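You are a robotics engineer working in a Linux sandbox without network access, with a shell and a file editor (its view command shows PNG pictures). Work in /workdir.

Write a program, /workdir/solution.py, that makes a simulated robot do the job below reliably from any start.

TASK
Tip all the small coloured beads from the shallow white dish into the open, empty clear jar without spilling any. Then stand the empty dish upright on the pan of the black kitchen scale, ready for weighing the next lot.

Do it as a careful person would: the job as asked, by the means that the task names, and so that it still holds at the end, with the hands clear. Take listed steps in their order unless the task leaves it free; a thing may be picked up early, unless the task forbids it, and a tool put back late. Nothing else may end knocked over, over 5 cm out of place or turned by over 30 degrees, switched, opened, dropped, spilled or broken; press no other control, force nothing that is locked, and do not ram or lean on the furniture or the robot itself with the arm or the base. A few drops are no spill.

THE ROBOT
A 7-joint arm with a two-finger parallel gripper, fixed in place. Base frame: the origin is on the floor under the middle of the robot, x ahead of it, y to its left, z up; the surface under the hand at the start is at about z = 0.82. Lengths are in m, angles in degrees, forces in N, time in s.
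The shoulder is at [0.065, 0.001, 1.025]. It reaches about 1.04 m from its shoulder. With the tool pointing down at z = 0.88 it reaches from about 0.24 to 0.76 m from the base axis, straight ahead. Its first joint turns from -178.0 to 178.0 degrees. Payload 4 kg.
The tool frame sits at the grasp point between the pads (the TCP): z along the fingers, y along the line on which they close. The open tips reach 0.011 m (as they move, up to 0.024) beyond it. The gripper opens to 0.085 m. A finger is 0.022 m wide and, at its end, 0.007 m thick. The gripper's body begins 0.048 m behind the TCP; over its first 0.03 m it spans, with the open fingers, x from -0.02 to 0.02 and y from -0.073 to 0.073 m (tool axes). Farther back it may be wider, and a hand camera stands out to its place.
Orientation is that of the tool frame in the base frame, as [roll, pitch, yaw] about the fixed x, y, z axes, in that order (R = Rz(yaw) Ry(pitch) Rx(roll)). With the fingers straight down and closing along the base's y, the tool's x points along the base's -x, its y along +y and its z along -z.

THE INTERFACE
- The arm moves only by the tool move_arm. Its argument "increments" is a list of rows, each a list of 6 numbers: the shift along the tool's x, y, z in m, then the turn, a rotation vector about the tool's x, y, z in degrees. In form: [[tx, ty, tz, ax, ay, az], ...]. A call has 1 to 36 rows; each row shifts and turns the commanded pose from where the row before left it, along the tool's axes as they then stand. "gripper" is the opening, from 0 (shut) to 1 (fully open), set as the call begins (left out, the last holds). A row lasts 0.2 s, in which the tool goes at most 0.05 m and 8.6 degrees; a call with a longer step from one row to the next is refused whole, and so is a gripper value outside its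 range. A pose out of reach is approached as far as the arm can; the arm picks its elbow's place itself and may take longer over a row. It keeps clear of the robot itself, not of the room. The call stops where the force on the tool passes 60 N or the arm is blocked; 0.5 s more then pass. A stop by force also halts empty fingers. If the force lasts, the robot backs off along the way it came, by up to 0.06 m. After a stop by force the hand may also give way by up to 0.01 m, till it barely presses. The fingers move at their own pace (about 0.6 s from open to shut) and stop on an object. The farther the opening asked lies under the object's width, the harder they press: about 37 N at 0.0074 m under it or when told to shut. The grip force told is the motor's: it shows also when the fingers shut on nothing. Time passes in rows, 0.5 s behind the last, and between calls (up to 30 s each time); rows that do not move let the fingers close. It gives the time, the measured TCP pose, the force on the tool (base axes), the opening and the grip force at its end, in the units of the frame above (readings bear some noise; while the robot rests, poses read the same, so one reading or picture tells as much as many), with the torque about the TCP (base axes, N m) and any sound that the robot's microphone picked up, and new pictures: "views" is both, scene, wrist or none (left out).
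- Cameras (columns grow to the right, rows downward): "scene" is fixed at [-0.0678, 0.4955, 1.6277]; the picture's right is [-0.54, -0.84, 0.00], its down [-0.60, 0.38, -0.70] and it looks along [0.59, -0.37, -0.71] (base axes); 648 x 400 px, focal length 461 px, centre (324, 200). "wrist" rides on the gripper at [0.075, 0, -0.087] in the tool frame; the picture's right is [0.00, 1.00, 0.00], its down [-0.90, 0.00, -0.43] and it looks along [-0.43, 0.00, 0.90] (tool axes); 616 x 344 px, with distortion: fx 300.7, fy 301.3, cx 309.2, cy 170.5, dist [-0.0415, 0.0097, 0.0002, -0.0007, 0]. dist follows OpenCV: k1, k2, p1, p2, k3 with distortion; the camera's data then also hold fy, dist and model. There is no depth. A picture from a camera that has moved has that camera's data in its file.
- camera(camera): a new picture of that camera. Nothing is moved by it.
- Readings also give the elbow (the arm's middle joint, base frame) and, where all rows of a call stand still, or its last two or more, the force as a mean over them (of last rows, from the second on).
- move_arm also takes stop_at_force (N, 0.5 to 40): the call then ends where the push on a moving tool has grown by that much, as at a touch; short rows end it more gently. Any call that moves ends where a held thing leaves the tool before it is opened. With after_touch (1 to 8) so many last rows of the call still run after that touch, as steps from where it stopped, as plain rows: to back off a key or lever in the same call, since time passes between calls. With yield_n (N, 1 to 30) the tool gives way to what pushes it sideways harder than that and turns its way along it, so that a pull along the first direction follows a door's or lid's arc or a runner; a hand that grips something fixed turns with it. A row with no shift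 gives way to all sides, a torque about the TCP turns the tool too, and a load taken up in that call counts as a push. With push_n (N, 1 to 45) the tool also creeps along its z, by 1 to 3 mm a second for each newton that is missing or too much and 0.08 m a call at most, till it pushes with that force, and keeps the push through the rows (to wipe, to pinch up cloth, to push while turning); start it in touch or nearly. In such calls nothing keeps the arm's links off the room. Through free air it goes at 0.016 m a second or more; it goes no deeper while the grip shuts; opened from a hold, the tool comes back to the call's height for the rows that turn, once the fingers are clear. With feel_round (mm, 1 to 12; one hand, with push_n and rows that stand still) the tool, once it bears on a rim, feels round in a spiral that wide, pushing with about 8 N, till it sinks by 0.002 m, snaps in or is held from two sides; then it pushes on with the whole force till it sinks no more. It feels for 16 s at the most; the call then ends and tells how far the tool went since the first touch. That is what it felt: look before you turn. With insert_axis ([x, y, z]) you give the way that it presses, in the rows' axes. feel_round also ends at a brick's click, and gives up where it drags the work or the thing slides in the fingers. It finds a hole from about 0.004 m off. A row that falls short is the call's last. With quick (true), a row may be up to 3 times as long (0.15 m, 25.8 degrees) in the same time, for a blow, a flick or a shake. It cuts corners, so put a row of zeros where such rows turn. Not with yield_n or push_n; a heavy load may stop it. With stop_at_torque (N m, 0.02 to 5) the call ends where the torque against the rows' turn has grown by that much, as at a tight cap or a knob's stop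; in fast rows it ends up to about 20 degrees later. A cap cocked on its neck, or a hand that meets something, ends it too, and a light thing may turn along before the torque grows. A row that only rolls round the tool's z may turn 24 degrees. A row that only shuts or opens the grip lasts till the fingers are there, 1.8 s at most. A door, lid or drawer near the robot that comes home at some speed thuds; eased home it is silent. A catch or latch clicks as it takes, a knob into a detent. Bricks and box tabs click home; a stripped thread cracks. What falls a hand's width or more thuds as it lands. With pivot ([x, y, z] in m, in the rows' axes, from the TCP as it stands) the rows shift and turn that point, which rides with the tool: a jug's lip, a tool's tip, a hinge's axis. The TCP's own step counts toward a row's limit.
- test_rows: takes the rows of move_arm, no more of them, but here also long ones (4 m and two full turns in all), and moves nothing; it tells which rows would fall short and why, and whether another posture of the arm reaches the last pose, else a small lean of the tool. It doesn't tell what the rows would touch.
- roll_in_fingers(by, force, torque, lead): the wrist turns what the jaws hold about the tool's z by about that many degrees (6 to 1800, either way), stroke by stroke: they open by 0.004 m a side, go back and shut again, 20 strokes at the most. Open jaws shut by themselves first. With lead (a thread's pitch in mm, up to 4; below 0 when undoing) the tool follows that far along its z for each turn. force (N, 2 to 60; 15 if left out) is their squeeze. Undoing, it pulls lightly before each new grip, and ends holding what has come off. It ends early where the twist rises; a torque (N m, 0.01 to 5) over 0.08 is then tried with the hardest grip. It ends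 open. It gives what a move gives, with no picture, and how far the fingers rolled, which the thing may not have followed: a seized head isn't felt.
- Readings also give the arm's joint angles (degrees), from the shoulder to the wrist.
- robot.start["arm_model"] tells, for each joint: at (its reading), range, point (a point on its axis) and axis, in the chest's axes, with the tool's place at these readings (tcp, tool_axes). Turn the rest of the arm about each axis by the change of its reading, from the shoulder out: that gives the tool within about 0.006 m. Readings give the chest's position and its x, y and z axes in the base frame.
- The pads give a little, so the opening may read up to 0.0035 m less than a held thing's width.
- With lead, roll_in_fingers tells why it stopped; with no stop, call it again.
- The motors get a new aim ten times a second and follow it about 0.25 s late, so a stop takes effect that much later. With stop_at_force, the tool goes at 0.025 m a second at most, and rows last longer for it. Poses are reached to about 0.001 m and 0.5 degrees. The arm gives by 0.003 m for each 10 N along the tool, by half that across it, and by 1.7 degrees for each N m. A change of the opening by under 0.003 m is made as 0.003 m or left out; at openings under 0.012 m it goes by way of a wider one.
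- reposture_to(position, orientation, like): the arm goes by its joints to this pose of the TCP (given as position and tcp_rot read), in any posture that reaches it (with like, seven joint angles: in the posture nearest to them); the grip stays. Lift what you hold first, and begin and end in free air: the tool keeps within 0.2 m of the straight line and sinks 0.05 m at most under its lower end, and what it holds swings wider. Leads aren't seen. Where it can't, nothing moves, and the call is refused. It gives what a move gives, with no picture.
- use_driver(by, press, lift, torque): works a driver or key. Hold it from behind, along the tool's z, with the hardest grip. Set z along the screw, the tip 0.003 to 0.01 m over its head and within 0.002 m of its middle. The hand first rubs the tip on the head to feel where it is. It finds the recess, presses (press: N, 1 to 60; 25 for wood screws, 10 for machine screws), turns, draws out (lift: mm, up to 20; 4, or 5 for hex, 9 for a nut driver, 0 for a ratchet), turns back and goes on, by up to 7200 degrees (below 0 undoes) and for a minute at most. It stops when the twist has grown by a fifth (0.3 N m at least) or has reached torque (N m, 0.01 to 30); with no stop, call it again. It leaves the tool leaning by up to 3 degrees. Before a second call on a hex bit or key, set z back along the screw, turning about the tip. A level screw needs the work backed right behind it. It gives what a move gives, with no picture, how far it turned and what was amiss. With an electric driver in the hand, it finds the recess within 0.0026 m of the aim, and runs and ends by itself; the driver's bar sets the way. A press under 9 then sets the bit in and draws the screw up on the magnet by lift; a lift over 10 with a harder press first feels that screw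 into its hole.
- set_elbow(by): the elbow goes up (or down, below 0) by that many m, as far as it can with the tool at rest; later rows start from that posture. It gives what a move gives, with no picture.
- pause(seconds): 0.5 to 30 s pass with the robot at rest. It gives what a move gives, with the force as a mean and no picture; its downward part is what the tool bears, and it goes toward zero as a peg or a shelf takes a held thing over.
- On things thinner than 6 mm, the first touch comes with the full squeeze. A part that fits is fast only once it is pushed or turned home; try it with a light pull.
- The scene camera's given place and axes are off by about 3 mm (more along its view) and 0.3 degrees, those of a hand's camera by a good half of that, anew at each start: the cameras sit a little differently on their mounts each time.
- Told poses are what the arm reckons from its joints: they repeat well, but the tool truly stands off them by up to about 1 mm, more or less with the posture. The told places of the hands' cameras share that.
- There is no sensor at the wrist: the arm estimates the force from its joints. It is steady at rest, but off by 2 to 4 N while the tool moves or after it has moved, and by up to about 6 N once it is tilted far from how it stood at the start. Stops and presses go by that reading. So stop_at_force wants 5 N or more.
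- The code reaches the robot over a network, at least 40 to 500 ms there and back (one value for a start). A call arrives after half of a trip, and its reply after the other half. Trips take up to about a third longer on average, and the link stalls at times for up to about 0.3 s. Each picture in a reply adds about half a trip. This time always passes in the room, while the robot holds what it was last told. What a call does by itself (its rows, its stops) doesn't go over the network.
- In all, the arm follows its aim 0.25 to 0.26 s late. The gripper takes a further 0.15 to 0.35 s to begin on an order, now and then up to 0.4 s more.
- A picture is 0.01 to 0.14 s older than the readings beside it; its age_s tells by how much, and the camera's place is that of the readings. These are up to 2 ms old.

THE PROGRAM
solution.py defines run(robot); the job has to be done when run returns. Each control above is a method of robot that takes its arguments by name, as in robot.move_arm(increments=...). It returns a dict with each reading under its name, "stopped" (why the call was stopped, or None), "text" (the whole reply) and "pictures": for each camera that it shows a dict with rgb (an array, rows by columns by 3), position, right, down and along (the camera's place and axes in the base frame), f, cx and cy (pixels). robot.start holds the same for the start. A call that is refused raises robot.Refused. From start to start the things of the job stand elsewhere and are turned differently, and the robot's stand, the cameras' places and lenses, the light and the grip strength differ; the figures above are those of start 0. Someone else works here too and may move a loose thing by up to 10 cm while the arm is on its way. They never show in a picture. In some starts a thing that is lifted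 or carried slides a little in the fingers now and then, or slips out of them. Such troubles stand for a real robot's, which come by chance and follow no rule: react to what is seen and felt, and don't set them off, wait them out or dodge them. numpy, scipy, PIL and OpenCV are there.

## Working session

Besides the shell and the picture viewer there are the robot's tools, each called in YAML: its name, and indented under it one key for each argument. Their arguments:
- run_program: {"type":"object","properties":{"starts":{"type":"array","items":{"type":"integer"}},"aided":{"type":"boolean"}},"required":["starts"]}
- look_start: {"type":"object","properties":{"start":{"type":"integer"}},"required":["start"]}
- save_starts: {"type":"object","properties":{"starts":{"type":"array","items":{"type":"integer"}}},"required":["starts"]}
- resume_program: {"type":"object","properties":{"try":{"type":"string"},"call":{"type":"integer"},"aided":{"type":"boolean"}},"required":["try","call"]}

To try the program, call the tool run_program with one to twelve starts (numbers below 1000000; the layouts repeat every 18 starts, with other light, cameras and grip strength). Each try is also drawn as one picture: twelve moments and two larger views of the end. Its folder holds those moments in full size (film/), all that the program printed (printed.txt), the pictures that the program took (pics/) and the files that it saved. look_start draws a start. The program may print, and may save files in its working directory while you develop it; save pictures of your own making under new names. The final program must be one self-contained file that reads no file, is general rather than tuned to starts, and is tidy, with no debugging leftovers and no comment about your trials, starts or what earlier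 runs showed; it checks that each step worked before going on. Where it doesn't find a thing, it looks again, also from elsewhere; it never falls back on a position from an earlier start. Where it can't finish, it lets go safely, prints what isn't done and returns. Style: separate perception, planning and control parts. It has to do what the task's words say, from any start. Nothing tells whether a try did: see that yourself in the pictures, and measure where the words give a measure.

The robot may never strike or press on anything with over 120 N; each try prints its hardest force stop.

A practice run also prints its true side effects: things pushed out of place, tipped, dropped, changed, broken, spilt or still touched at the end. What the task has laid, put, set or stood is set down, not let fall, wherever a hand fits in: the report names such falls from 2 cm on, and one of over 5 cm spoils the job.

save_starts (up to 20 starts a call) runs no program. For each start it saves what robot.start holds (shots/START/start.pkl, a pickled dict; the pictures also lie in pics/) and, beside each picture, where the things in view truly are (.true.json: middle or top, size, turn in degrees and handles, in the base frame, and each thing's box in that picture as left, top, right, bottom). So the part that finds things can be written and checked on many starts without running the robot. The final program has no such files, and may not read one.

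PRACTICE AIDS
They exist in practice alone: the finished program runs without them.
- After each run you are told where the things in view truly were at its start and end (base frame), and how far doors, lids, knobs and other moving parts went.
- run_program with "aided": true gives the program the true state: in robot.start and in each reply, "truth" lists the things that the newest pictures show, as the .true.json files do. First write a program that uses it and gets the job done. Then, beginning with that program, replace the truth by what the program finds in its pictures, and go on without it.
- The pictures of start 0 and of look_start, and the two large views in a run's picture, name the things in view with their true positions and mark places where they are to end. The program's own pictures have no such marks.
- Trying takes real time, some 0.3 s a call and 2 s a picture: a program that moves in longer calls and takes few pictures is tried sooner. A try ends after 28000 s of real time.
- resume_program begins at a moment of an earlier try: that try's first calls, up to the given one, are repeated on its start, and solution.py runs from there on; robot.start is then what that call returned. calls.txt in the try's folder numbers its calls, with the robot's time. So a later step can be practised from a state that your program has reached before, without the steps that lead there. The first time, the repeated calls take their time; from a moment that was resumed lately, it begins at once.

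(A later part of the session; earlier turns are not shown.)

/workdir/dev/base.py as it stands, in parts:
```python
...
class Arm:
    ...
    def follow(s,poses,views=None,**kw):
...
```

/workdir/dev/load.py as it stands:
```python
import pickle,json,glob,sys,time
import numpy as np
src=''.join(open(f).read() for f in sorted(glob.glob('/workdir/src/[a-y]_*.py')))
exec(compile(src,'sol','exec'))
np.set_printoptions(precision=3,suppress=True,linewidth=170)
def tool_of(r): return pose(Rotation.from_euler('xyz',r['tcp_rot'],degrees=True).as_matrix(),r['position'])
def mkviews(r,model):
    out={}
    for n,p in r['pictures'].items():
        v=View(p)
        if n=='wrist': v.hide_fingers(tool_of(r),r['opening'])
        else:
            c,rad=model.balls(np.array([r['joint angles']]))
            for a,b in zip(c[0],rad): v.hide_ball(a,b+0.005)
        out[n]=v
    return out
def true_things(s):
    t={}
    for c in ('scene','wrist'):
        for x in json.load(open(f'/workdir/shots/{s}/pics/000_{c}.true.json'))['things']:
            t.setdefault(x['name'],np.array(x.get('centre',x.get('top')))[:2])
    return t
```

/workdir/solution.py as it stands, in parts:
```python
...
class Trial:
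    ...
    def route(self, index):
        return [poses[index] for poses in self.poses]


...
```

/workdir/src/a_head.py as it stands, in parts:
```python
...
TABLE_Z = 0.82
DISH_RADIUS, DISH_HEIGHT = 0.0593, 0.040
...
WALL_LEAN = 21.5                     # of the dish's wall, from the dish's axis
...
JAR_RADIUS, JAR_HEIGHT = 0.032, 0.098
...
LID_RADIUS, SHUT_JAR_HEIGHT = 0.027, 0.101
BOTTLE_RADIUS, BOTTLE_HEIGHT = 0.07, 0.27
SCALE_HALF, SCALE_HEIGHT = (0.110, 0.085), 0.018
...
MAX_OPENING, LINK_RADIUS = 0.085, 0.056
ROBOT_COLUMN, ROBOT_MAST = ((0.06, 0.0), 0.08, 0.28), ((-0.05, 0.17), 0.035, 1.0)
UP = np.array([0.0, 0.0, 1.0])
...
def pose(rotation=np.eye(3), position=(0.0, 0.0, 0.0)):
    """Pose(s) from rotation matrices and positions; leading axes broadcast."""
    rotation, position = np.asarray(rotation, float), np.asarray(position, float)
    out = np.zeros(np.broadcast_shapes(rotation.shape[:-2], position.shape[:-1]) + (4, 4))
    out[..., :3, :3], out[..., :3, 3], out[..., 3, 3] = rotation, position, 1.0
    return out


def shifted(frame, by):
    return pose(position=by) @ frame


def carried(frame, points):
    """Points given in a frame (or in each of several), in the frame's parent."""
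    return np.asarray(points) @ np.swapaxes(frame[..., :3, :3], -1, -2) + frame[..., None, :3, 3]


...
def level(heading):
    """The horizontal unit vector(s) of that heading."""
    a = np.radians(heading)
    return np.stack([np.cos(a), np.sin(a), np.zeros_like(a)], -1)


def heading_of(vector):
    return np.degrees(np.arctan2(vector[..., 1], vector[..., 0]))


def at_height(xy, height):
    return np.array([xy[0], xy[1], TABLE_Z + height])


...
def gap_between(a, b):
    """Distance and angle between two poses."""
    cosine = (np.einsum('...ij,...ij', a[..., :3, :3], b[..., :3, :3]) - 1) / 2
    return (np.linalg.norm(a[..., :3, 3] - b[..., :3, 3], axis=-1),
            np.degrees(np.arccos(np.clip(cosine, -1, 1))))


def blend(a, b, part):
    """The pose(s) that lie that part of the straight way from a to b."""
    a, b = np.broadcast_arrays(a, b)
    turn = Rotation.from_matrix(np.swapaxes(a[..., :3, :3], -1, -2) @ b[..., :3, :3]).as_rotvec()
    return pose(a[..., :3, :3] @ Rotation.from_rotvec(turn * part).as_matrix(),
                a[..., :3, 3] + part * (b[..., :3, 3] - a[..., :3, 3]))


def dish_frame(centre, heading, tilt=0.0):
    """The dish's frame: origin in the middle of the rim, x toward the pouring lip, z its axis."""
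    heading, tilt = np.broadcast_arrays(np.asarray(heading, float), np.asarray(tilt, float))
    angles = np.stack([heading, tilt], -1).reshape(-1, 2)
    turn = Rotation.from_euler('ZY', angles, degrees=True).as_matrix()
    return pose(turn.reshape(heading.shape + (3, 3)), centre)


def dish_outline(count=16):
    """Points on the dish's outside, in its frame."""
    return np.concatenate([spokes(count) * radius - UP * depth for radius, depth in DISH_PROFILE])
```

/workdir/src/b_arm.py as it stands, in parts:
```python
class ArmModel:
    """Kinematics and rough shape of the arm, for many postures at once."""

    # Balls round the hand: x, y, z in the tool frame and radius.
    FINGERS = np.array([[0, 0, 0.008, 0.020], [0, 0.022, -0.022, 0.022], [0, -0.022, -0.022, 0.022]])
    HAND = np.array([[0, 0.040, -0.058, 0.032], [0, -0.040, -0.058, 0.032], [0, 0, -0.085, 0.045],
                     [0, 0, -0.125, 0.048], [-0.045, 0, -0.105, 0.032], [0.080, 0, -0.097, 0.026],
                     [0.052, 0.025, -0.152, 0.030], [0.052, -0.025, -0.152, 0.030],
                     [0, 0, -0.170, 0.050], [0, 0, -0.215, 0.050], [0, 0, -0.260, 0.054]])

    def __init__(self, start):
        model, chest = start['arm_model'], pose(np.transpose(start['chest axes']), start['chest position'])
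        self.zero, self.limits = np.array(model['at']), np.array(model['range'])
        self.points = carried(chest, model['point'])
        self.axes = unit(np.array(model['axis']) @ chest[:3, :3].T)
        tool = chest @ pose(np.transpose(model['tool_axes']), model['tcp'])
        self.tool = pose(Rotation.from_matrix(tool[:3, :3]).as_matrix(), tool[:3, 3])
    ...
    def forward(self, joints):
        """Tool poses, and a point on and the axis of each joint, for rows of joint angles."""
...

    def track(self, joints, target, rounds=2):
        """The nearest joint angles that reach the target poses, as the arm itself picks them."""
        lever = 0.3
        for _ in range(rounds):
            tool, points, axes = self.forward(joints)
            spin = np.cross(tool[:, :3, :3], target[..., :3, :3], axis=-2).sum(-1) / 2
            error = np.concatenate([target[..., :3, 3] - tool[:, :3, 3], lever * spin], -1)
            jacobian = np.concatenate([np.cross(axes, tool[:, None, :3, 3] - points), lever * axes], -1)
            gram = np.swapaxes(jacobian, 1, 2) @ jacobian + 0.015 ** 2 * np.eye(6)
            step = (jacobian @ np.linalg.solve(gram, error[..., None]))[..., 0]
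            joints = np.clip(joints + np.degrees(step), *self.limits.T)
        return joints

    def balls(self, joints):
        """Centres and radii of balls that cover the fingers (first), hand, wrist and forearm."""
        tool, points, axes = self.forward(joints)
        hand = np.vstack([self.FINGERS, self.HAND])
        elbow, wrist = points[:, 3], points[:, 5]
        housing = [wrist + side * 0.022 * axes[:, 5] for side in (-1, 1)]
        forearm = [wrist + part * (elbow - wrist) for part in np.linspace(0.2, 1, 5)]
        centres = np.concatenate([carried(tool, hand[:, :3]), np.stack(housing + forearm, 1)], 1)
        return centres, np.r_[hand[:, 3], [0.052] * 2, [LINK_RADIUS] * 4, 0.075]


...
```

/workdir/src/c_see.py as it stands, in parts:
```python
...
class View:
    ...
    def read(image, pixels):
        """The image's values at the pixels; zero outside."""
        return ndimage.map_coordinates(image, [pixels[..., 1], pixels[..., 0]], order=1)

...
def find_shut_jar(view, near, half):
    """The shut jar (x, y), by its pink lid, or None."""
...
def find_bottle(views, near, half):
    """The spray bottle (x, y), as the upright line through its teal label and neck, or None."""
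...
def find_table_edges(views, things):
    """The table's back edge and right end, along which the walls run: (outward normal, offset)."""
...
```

```bash
cd /workdir; python3 - <<'EOF'
p='src/b_arm.py'; s=open(p).read()
a=s.index('    def track(');b=s.index('    def balls(')
s=s[:a]+'''    def track(self, joints, target):
        """Joint angles for the target poses as the arm picks them: near, and away from the joints' ends."""
        lever, (low, high) = 0.3, self.limits.T
        for swerve in (6.0, 0.0):
            tool, points, axes = self.forward(joints)
            spin = np.cross(tool[:, :3, :3], target[..., :3, :3], axis=-2).sum(-1) / 2
            error = np.concatenate([target[..., :3, 3] - tool[:, :3, 3], lever * spin], -1)
            jacobian = np.concatenate([np.cross(axes, tool[:, None, :3, 3] - points), lever * axes], -1)
            inverse = jacobian @ np.linalg.inv(np.swapaxes(jacobian, 1, 2) @ jacobian + 0.015 ** 2 * np.eye(6))
            joints = joints + np.degrees(np.einsum('nij,nj->ni', inverse, error))
            wish = 5 * (np.clip(joints, low + 15, high - 15) - joints)
            free = wish - np.einsum('nij,nkj,nk->ni', inverse, jacobian, wish)
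            free *= np.minimum(1, swerve / (np.linalg.norm(free, axis=1, keepdims=True) + 1e-9))
            joints = np.clip(joints + free, low, high)
        return joints

'''+s[b:]
open(p,'w').write(s)
EOF
cat > src/d_plan.py <<'EOF'


# ============================================================== planning
#
# A grip is the tool's pose in the dish's frame. A stance is the held dish's
# x, y, z, heading and tilt. A leg is a function from 0..1 to a tool pose.
# Each of them may stand for many candidates at once.

GRIP_SLANT = 40.0       # of the fingers within the wall; it keeps the wrist up in the pour
GRIP_DEPTH = 0.020      # of the pads' lowest corner under the rim
BEARINGS = (90.0, 112.5, 135.0)   # of the fingers, round the rim from the pouring lip
CARRY_HEIGHT = 0.185    # of the rim's middle over the table
CARRY_TILT = 45.0       # the hand is about upright, so that it can turn any way
READY_TILT = 62.0       # the beads have gathered at the wall but cannot leave
FULL_TILT = 150.0
LIP_SETBACK = 0.007     # of the lip from the jar's axis; the beads fall a little ahead of it
LIP_HEIGHTS = ((READY_TILT, 73.0, 85.0), (0.030, 0.010, 0.001))   # over the jar, by tilt
HEADROOM = 0.038        # of the hand over the table, for the flat things that lie there
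CAMERA_IN_TOOL = pose(Rotation.from_euler('YZ', (-25.5, 90), degrees=True).as_matrix(), (0.075, 0, -0.087))


@dataclass
class Room:
    """Where the things (x, y) and the walls were last seen."""
    dish: np.ndarray = None
    dish_base: float = 0.0
    jar: np.ndarray = None
    pan: np.ndarray = None
    shut_jar: np.ndarray = None
    bottle: np.ndarray = None
    walls: list = field(default_factory=list)

    def clearance(self, points, radii=0.0, with_jar=True):
        """Least distance of each row of balls from the walls, the tall things and the robot's stand."""
        posts = [(self.shut_jar, JAR_RADIUS, SHUT_JAR_HEIGHT), (self.bottle, BOTTLE_RADIUS, BOTTLE_HEIGHT),
                 (self.jar if with_jar else None, JAR_RADIUS, JAR_HEIGHT), ROBOT_COLUMN, ROBOT_MAST]
        gaps = [offset - points[..., :2] @ normal for normal, offset in self.walls]
        gaps += [gap_to_post(points, *post) for post in posts if post[0] is not None]
        return (np.min(gaps, 0) - radii).min(-1)


def gap_to_post(points, centre, radius, height):
    beside = np.linalg.norm(points[..., :2] - centre, axis=-1) - radius
    return np.hypot(np.maximum(beside, 0), np.maximum(points[..., 2] - TABLE_Z - height, 0))


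def wall_grip(side):
    """The grip that pinches the wall on the dish's x axis, slanting clockwise (1) or the other way (-1)."""
    out, ahead = level(0.0), level(-90.0 * side)
    lean, slant = np.radians([WALL_LEAN, GRIP_SLANT])
    down_wall = -out * np.sin(lean) - UP * np.cos(lean)
    z = down_wall * np.cos(slant) + ahead * np.sin(slant)
    x = ahead * np.cos(slant) - down_wall * np.sin(slant)
    corner = 0.024 * z - 0.011 * x
    position = out * (DISH_RADIUS - 0.0025) + down_wall * (GRIP_DEPTH - corner @ down_wall) - 0.006 * ahead
    return pose(np.stack([x, np.cross(z, x), z], -1), position)


def with_lip(grip, bearing):
    """The same hold, with the dish's frame turned so that its lip lies that far ahead of the fingers."""
    side = np.sign(np.cross(grip[:3, 0], grip[:3, 3])[2])
    return dish_frame((0, 0, 0), side * bearing - heading_of(grip[:3, 3] + 0.01 * grip[:3, 2])) @ grip


def backed_off(tool, distance):
    """The tool drawn straight up the wall that it pinches."""
    slant = np.radians(GRIP_SLANT)
    return tool @ pose(position=distance * np.array([np.sin(slant), 0, -np.cos(slant)]))


def stance(centre, heading, tilt=0.0):
    centre = np.asarray(centre)
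    return np.stack(np.broadcast_arrays(centre[..., 0], centre[..., 1], centre[..., 2], heading, tilt), -1)


def stance_of(tool, grip):
    dish = tool @ np.linalg.inv(grip)
    heading = heading_of(dish[..., :3, 1]) - 90
    tilt = np.degrees(np.arctan2(np.sum(dish[..., :3, 2] * level(heading), -1), dish[..., 2, 2]))
    return stance(dish[..., :3, 3], heading, tilt)


def holding(where, grip):
    return dish_frame(where[..., :3], where[..., 3], where[..., 4]) @ grip


def waiting_stance(spot, heading):
    """The dish carried toward a spot, as far as the upright hand reaches with ease."""
    return stance(at_height(spot * min(1, 0.55 / np.linalg.norm(spot)), CARRY_HEIGHT), heading, CARRY_TILT)


def pouring_stance(jar, heading, tilt, grip, lift=0.0):
    """The dish tipped with its lip close over the jar's mouth, or as high as the hand needs."""
    lip = at_height(jar, JAR_HEIGHT + lift + np.interp(tilt, *LIP_HEIGHTS)) - LIP_SETBACK * level(heading)
    where = stance(lip - DISH_RADIUS * dish_frame((0, 0, 0), heading, tilt)[..., :3, 0], heading, tilt)
    lowest = (carried(holding(where, grip), ArmModel.HAND[:, :3])[..., 2] - ArmModel.HAND[:, 3]).min(-1)
    where[..., 2] += np.maximum(TABLE_Z + HEADROOM + 0.003 - lowest, 0)
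    return where


def straight(a, b):
    return lambda part: blend(a, b, part)


def carrying(a, b, grip):
    return lambda part: holding(a + part * (b - a), grip)


def tipping(jar, heading, tilt_a, tilt_b, grip, lift=0.0):
    return lambda part: holding(pouring_stance(jar, heading, tilt_a + part * (tilt_b - tilt_a), grip, lift), grip)


def approach_legs(grasp):
    """From high over the dish down to the grasp."""
    near = backed_off(grasp, 0.05)
    return straight(shifted(near, 0.10 * UP), near), straight(near, grasp)


def legs_to_jar(start, jar, heading, grip):
    """Tilt the dish where it is, turn it on the way, and bring it over the jar."""
    tilted, waiting = stance(start[..., :3], start[..., 3], CARRY_TILT), waiting_stance(jar, heading)
    return (carrying(start, tilted, grip), carrying(tilted, waiting, grip),
            carrying(waiting, pouring_stance(jar, heading, READY_TILT, grip), grip))


class Trial:
    """Plays legs through on the arm's model for many candidates, and rates them."""

    def __init__(self, model, room, joints, count):
        self.model, self.room = model, room
        self.joints = np.tile(joints, (count, 1))
        self.margin = np.full(count, np.inf)      # to the joints' ends
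        self.clearance = np.full(count, np.inf)   # to walls and things
        self.headroom = np.full(count, np.inf)    # over the table
        self.miss = np.zeros(count)
        self.travel = np.zeros(count)
        self.poses = []

    def play(self, leg, steps, grip=None, at_jar=False):
        fingers, (low, high) = len(self.model.FINGERS), self.model.limits.T
        for step in range(1, steps + 1):
            target = np.broadcast_to(leg(step / steps), (len(self.joints), 4, 4))
            joints = self.model.track(self.joints, target)
            self.travel += np.abs(joints - self.joints).max(1)
            self.joints = joints
            self.margin = np.minimum(self.margin, np.minimum(joints - low, high - joints).min(1))
            distance, angle = gap_between(self.model.forward(joints)[0], target)
            self.miss = np.maximum(self.miss, distance + 0.003 * angle)
            centres, radii = self.model.balls(joints)
            upper_arm = gap_to_post(self.model.upper_arm(joints), *ROBOT_MAST).min(1) - LINK_RADIUS
            self.clearance = np.min([self.clearance, self.room.clearance(centres, radii), upper_arm], 0)
            self.headroom = np.minimum(self.headroom, (centres[..., 2] - radii - TABLE_Z)[:, fingers:].min(1))
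            if grip is not None:
                dish = carried(target @ np.linalg.inv(grip), dish_outline())
                self.clearance = np.minimum(self.clearance, self.room.clearance(dish, -0.015, not at_jar))
            self.poses.append(target)
        return self

    def options(self, choices, cost=0.0):
        """The workable candidates, best first."""
        merit = (np.minimum(self.margin / 20, 1) + 2 * np.minimum(self.clearance / 0.05, 1)
                 - self.travel / 800 - cost)
        works = (self.margin > 3) & (self.clearance > 0.006) & (self.headroom > HEADROOM - 0.012) & (self.miss < 0.006)
        return [Option(choices[k], merit[k], self.joints[k], [poses[k] for poses in self.poses])
                for k in np.argsort(-merit) if works[k]]


@dataclass
class Option:
    """A workable choice, with the joint angles at its end and the tool's poses on the way."""
    choice: object
    merit: float
    joints: np.ndarray
    route: list


def combinations(*choices):
    return [grid.ravel() for grid in np.meshgrid(*choices, indexing='ij')]


def plan_look(model, room, tool, joints, target, distance):
    """Tool poses from which the hand's camera sees the target from above."""
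    swing, steep = combinations(np.arange(-90.0, 91.0, 30.0), (90.0, 78.0, 66.0, 54.0))
    camera = dish_frame(target, heading_of(target) + swing, steep) @ pose(
        [[0, 0, 1], [-1, 0, 0], [0, -1, 0]], (-distance, 0, 0))
    goal = camera @ np.linalg.inv(CAMERA_IN_TOOL)
    trial = Trial(model, room, joints, len(goal)).play(straight(tool, goal), 14)
    return trial.options(goal, (90 - steep) / 60 + np.abs(swing) / 150)


def plan_pick(model, room, tool, joints, to_pour):
    """Choices (grip, heading) for taking the dish, rated together with the pour that may follow."""
    options, heading = [], np.arange(-180.0, 180.0, 7.5)
    for grip in (wall_grip(1), wall_grip(-1)):
        standing = stance(at_height(room.dish, room.dish_base + DISH_HEIGHT), heading)
        lifted = stance(at_height(room.dish, CARRY_HEIGHT), heading)
        down, close_in = approach_legs(holding(standing, grip))
        trial = Trial(model, room, joints, len(heading)).play(straight(tool, down(0.0)), 16)
        trial.play(down, 2).play(close_in, 2).play(carrying(standing, lifted, grip), 3, grip)
        for option in trial.options([(grip, h) for h in heading])[:3]:
            sequels = plan_pour(model, room, option.route[-1], option.joints, grip) if to_pour else [option]
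            if sequels:
                option.merit += sequels[0].merit
                options.append(option)
    return sorted(options, key=lambda option: -option.merit)


def plan_pour(model, room, tool, joints, grip):
    """Choices (grip, starting stance, heading) for the pour, with the dish held level."""
    bearing, turn = combinations(BEARINGS, np.arange(-240.0, 241.0, 10.0))
    grip = with_lip(grip, bearing)
    start = stance_of(tool, grip)
    heading = start[:, 3] + turn
    trial = Trial(model, room, joints, len(heading))
    for leg, steps in zip(legs_to_jar(start, room.jar, heading, grip), (5, 20, 5)):
        trial.play(leg, steps, grip)
    trial.play(tipping(room.jar, heading, READY_TILT, FULL_TILT, grip), 16, grip, at_jar=True)
    return trial.options(list(zip(grip, start, heading)), (135 - bearing) / 150)


def plan_set_down(model, room, joints, start, grip, spot, base):
    """Headings at which the held dish can be stood on a spot and the hand drawn away."""
    heading = start[3] + np.arange(-200.0, 201.0, 10.0)
    over, down = stance(at_height(spot, CARRY_HEIGHT), heading), stance(at_height(spot, base + DISH_HEIGHT), heading)
    trial = Trial(model, room, joints, len(heading))
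    trial.play(carrying(start, over, grip), 20, grip).play(carrying(over, down, grip), 3, grip)
    for leg in approach_legs(holding(down, grip))[::-1]:
        trial.play(straight(leg(1.0), leg(0.0)), 2)
    return trial.options(heading)
EOF
cat > dev/q1.py <<'EOF'
exec(open('/workdir/dev/load.py').read())
print(with_lip(wall_grip(1),135.)[:3],with_lip(wall_grip(-1),135.)[:3])
oo=Trial.options
def op(self,ch,c=0.):
    r=oo(self,ch,c)
    for o in r:
        k=int(np.argmin(np.abs(self.joints-o.joints).sum(1)+1e-6*self.travel)); o.txt='m%.0f c%.3f h%.3f tr%.0f n%d'%(self.margin[k],self.clearance[k],self.headroom[k],self.travel[k],len(r))
    return r
Trial.options=op
for s in map(int,sys.argv[1:]):
    st=pickle.load(open(f'shots/{s}/start.pkl','rb')); M=ArmModel(st); V=mkviews(st,M); T=true_things(s)
    v=V['scene']; near=(v.origin+v.axes[2]*(TABLE_Z-v.origin[2])/v.axes[2][2])[:2]
    pk=find_shut_jar(v,near,0.6); b=find_bottle(V.values(),near,0.7)
    W=find_table_edges(V.values(),[T['bead jar'],T['sorting dish'],T['kitchen scale pan']]+[x for x in (pk,b) if x is not None])
    room=Room(T['sorting dish'],0,T['bead jar'],T['kitchen scale pan'],pk,b,W)
    q=np.array([heading_of(room.dish),0,0,90,0,62,0.]); tool=M.forward(q[None])[0][0]
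    t0=time.time(); P=plan_pick(M,room,tool,q,True)
    if not P: print(s,'none');continue
    o=P[0]; g,h=o.choice; side=np.sign(np.cross(g[:3,0],g[:3,3])[2])
    p=plan_pour(M,room,o.route[-1],o.joints,g)[0]; g2,s2,h2=p.choice
    ws=waiting_stance(room.jar,h2); q=p.joints[None]
    for x in p.route[::-1][:22]: q=M.track(q,x)
    d=plan_set_down(M,room,q[0],ws,g2,room.pan,SCALE_HEIGHT)
    print(s,'side %d h %.0f'%(side,h),o.txt,np.round(o.joints).astype(int),'| b %.0f h %.0f'%(heading_of(g2[:3,3]),h2),p.txt,np.round(p.joints).astype(int),'|',d and d[0].txt,'%.1fs'%(time.time()-t0))
EOF
python3 dev/q1.py $(seq 0 17)
```

```text
[[ 0.37   0.663  0.651 -0.046]
 [ 0.711 -0.653  0.261  0.037]
 [ 0.598  0.367 -0.713  0.005]] [[ 0.37  -0.663  0.651 -0.046]
 [-0.711 -0.653 -0.261 -0.037]
 [ 0.598 -0.367 -0.713  0.005]]
0 side 1 h 98 m42 c0.057 h0.040 tr123 n15 [ 75  29  -5  93  50  73 -86] | b 141 h -98 m32 c0.041 h0.027 tr239 n9 [-49  88 -60 110 -76  46  38] | m21 c0.061 h0.058 tr209 n17 2.5s
1 side 1 h 90 m24 c0.043 h0.040 tr127 n21 [ 83  50   6  52  39  90 -75] | b 141 h -75 m16 c0.041 h0.028 tr213 n4 [-21  64  -5 120 -72 101  45] | m45 c0.048 h0.058 tr65 n17 2.5s
2 side 1 h 98 m35 c0.028 h0.040 tr124 n10 [ 86  31  -5  89  46  81 -92] | b 119 h -95 m29 c0.041 h0.032 tr248 n8 [-25  75 -42 113 -84  65  29] | m22 c0.054 h0.058 tr70 n15 2.5s
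3 side 1 h 82 m33 c0.050 h0.040 tr136 n10 [  71   25  -12  100   45   82 -100] | b 141 h -83 m24 c0.041 h0.028 tr231 n7 [-36  76 -43 116 -78  65  41] | m37 c0.048 h0.058 tr60 n18 2.2s
4 none
5 side 1 h 75 m21 c0.042 h0.040 tr131 n15 [ 84  39   0  73  36  94 -97] | b 119 h -98 m22 c0.041 h0.030 tr183 n8 [-32  64 -14 113 -72  95  24] | m26 c0.048 h0.058 tr85 n16 2.3s
6 side -1 h 15 m31 c0.084 h0.040 tr127 n14 [ 16  32   1  87 -41  85  95] | b -119 h -442 m14 c0.041 h0.027 tr358 n5 [  4  64  -3 100 -92 103 -47] | m27 c0.073 h0.058 tr59 n18 2.3s
7 side -1 h -38 m4 c0.047 h0.040 tr217 n10 [ 39   4  -6 129 -72  21  63] | b -119 h -85 m16 c0.041 h0.032 tr372 n5 [ -9  63  -4 120 -78 101 -29] | m19 c0.048 h0.058 tr83 n16 2.4s
8 side -1 h -22 m26 c0.083 h0.040 tr151 n17 [ 31  18  -3 110 -60  42  69] | b -119 h -450 m14 c0.038 h0.028 tr364 n4 [   8   64    0  104 -101  103  -44] | m23 c0.073 h0.058 tr62 n17 2.4s
9 side 1 h 98 m40 c0.052 h0.040 tr119 n21 [ 78  32  -3  87  48  75 -85] | b 119 h -115 m34 c0.041 h0.031 tr271 n6 [-39  79 -50 105 -87  57  28] | m20 c0.055 h0.058 tr183 n9 2.3s
10 side 1 h 68 m19 c0.043 h0.040 tr138 n13 [  82   36   -2   79   34   96 -105] | b 141 h -78 m26 c0.041 h0.027 tr206 n5 [-27  72 -35 115 -80  74  39] | m32 c0.048 h0.058 tr58 n17 2.2s
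11 side 1 h 45 m38 c0.096 h0.040 tr129 n15 [ 31  27  -6  96  47  78 -93] | b 119 h 112 m15 c0.041 h0.027 tr343 n9 [ 40  64   7 102  79 102  47] | m30 c0.060 h0.058 tr252 n11 1.9s
12 side -1 h 22 m39 c0.025 h0.040 tr126 n4 [ 40  26   3  97 -48  73  89] | b -119 h -425 m10 c0.041 h0.032 tr390 n5 [-15  63   2 117 -49 107 -30] | m22 c0.048 h0.058 tr279 n15 2.4s
13 side 1 h 75 m22 c0.041 h0.040 tr132 n12 [ 84  37  -1  77  37  94 -99] | b 119 h -88 m15 c0.041 h0.032 tr194 n5 [-31  63  -3 120 -58 102  32] | m22 c0.048 h0.058 tr69 n14 2.3s
14 side -1 h 0 m23 c0.043 h0.040 tr138 n8 [ 17  58  -8  35 -38  89  62] | b -141 h -455 m10 c0.041 h0.026 tr373 n1 [ -4  64  -3 112 -77 105 -49] | m11 c0.049 h0.058 tr138 n18 2.3s
15 side -1 h -22 m16 c0.046 h0.040 tr169 n6 [ 37  12   2 119 -65  41  73] | b -141 h -467 m11 c0.041 h0.027 tr354 n7 [-29  64  -5 113 -66 105 -48] | m18 c0.048 h0.058 tr287 n7 2.3s
16 side 1 h 98 m31 c0.048 h0.040 tr119 n21 [ 81  49   6  53  40  83 -69] | b 141 h -88 m15 c0.041 h0.027 tr220 n6 [-28  64  -5 121 -77 102  47] | m47 c0.048 h0.058 tr70 n18 2.3s
17 side 1 h 112 m44 c0.043 h0.040 tr119 n16 [ 80  29  -3  93  52  65 -78] | b 119 h -110 m31 c0.041 h0.032 tr280 n6 [-33  75 -43 111 -91  64  32] | m21 c0.047 h0.058 tr102 n16 2.3s
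```

```bash
cd /workdir; sed -i 's/\[0, 0, -0.260, 0.054\]\])/[0, 0, -0.260, 0.054], [0, 0, -0.310, 0.066]])/' src/b_arm.py; cat > dev/q4.py <<'EOF'
exec(open('/workdir/dev/load.py').read())
def detail(room,points,radii):
    posts = {'shut':(room.shut_jar, JAR_RADIUS, SHUT_JAR_HEIGHT), 'bottle':(room.bottle, BOTTLE_RADIUS, BOTTLE_HEIGHT),
                 'jar':(room.jar, JAR_RADIUS, JAR_HEIGHT), 'col':ROBOT_COLUMN,'mast':ROBOT_MAST}
    g={n:offset - points[..., :2] @ normal-radii for n,(normal, offset) in zip(('back','right','left'),room.walls)}
    for n,p in posts.items():
        if p[0] is not None: g[n]=gap_to_post(points,*p)-radii
    return g
for s in map(int,sys.argv[1:]):
    st=pickle.load(open(f'shots/{s}/start.pkl','rb')); M=ArmModel(st); V=mkviews(st,M); T=true_things(s)
    v=V['scene']; near=(v.origin+v.axes[2]*(TABLE_Z-v.origin[2])/v.axes[2][2])[:2]
    pk=find_shut_jar(v,near,0.6); b=find_bottle(V.values(),near,0.7)
    W=find_table_edges(V.values(),[T['bead jar'],T['sorting dish'],T['kitchen scale pan']]+[x for x in (pk,b) if x is not None])
    room=Room(T['sorting dish'],0,T['bead jar'],T['kitchen scale pan'],pk,b,W)
    print(s,room)
    q=np.array([heading_of(room.dish),0,0,90,0,62,0.]); tool=M.forward(q[None])[0][0]
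    P=plan_pick(M,room,tool,q,False)
    for o in (P[0],P[-1],P[2]):
        keep=[]; ot=Trial.options; ob=M.balls; hist=[]
        def bl(j):
            hist.append(j.copy()); return ob(j)
        M.balls=bl
        def rk(self,ch,c=0.):
            keep.append((self,ch)); return ot(self,ch,c)
        Trial.options=rk
        plan_pour(M,room,o.route[-1],o.joints,o.choice[0]); Trial.options=ot; M.balls=ob
        tr,ch=keep[0]; H=np.array(hist); print(o.choice[1],o.joints)
        for i in np.where((tr.margin>0)&(tr.miss<0.02))[0]:
            c,rad=ob(H[:,i]); g=detail(room,c,rad)
            print('  b%.0f h%.0f'%(heading_of(ch[i][0][:3,3]),ch[i][2]),'m%.0f c%.3f h%.3f miss%.3f'%(tr.margin[i],tr.clearance[i],tr.headroom[i],tr.miss[i]),np.round(tr.joints[i]),{n:(round(x.min(),3),*map(int,np.unravel_index(x.argmin(),x.shape))) for n,x in g.items() if x.min()<0.02})
EOF
python3 dev/q4.py 4 | sed 's/np.float64//g'
```

```text
4 Room(dish=array([0.264, 0.431]), dish_base=0, jar=array([0.602, 0.514]), pan=array([0.649, 0.225]), shut_jar=array([0.462, 0.65 ]), bottle=array([0.865, 0.16 ]), walls=[(array([0.709, 0.706]), (0.853264641970365)), (array([ 0.706, -0.709]), (0.6205669792553634))])
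22.5 [ 34.375  33.684  -1.58   83.746 -44.131  77.236  84.79 ]
  b-96 h-457 m16 c-0.012 h0.041 miss0.002 [  20.   61.  -13.  112. -139.   94.  -17.] {'mast': ((-0.012), 24, 21)}
  b-96 h-447 m16 c-0.003 h0.041 miss0.000 [  13.   62.  -14.  104. -123.   89.  -25.] {'mast': ((-0.003), 24, 21)}
  b-96 h-437 m16 c0.005 h0.041 miss0.000 [  11.   64.  -11.   93. -110.   90.  -38.] {'mast': ((0.01), 24, 21)}
  b-96 h-427 m16 c0.010 h0.041 miss0.000 [  11.   67.   -8.   79. -102.   94.  -52.] {}
  b-96 h-417 m16 c0.014 h0.040 miss0.000 [ 12.  73.  -5.  63. -97. 101. -65.] {}
  b-96 h-407 m13 c-0.001 h0.036 miss0.000 [ 11.  82. -13.  39. -87. 104. -82.] {'bottle': ((-0.001), 43, 14)}
  b-96 h-127 m11 c-0.005 h0.036 miss0.002 [100.  90.  73. 115. -38. -61. 100.] {'back': ((0.005), 29, 7)}
  b-96 h-117 m11 c-0.005 h0.041 miss0.003 [ 75.  67.  40. 118. -19. -97. 125.] {'back': ((0.019), 29, 7)}
  b-96 h-107 m8 c-0.005 h0.041 miss0.009 [  47.   60.   14.  117.   12. -106.  147.] {}
  b-119 h-455 m7 c-0.002 h0.041 miss0.004 [  24.   62.    9.   98. -122.  103.  -54.] {'back': ((0.017), 29, 7), 'mast': ((0.019), 20, 21)}
  b-119 h-445 m8 c0.001 h0.041 miss0.004 [  18.   66.    5.   84. -110.  102.  -62.] {}
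  b-119 h-435 m6 c0.006 h0.040 miss0.005 [ 13.  71.  -0.  68. -99. 102. -74.] {}
  b-119 h-425 m1 c0.011 h0.037 miss0.008 [ 10.  79. -10.  46. -88. 104. -89.] {'bottle': ((0.016), 44, 14)}
-75.0 [ 22.604  42.936 -29.659  72.19  -17.099  94.29  155.685]
  b96 h-225 m16 c0.019 h0.036 miss0.000 [81. 82. 29. 41. 73. 97. 82.] {}
  b96 h-215 m16 c0.015 h0.039 miss0.000 [87. 75. 33. 64. 76. 84. 66.] {}
  b96 h-205 m16 c0.011 h0.041 miss0.000 [93. 73. 41. 81. 80. 70. 51.] {}
  b96 h-195 m16 c-0.011 h0.041 miss0.000 [102.  80.  60.  95.  85.  49.  32.] {}
  b96 h-185 m9 c-0.035 h-0.066 miss0.001 [108. 117. 104. 106.  19.  -3.  67.] {}
  b96 h-175 m10 c-0.021 h-0.058 miss0.005 [104. 116.  99. 114. -23. -24. 104.] {}
  b119 h-198 m5 c0.007 h0.040 miss0.005 [89. 74. 33. 70. 75. 81. 74.] {}
  b119 h-188 m7 c0.003 h0.041 miss0.004 [92. 71. 37. 86. 85. 72. 58.] {}
  b119 h-178 m4 c-0.002 h0.041 miss0.004 [ 76.  62.  12.  98. 112.  88.  46.] {'back': ((0.019), 29, 7)}
30.0 [ 35.183  37.442  -3.005  76.819 -41.032  82.827  85.977]
  b-96 h-460 m14 c-0.014 h0.041 miss0.005 [  25.   60.   -8.  113. -145.   97.  -18.] {'mast': ((-0.014), 24, 21)}
  b-96 h-450 m14 c-0.007 h0.041 miss0.000 [  15.   62.  -13.  106. -127.   90.  -23.] {'mast': ((-0.007), 24, 21)}
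  b-96 h-440 m14 c0.004 h0.041 miss0.000 [  11.   63.  -12.   96. -113.   89.  -35.] {'mast': ((0.006), 24, 21)}
  b-96 h-430 m14 c0.009 h0.041 miss0.000 [  11.   66.   -8.   83. -104.   93.  -48.] {'mast': ((0.02), 24, 21)}
  b-96 h-420 m14 c0.013 h0.040 miss0.000 [ 12.  71.  -5.  67. -98.  99. -62.] {}
  b-96 h-410 m14 c0.015 h0.037 miss0.000 [ 11.  79. -10.  46. -90. 103. -77.] {'bottle': ((0.015), 43, 14)}
  b-96 h-130 m11 c-0.016 h0.035 miss0.002 [104.  99.  82. 114. -38. -48.  92.] {'back': ((0.002), 29, 7)}
  b-96 h-120 m11 c-0.005 h0.041 miss0.002 [ 81.  70.  46. 118. -25. -91. 120.] {'back': ((0.015), 29, 7)}
  b-96 h-110 m9 c-0.005 h0.041 miss0.008 [  55.   61.   22.  117.    3. -106.  140.] {}
  b-96 h-100 m2 c-0.003 h0.041 miss0.005 [ 28.  60.  -4. 113.  34. -99. 159.] {}
  b-119 h-457 m4 c-0.003 h0.041 miss0.004 [  26.   62.   10.  101. -125.  103.  -52.] {'back': ((0.015), 29, 7), 'mast': ((0.018), 20, 21)}
  b-119 h-447 m8 c0.000 h0.041 miss0.004 [  19.   65.    6.   88. -112.  102.  -60.] {}
  b-119 h-437 m7 c0.005 h0.041 miss0.004 [  15.   69.    2.   72. -102.  102.  -71.] {}
  b-119 h-427 m2 c0.010 h0.038 miss0.007 [ 11.  77.  -7.  52. -91. 103. -84.] {}
  b-119 h-107 m1 c-0.005 h0.041 miss0.005 [ -0.  69. -37. 109.  59. -73. 160.] {'back': ((0.007), 29, 7)}
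```

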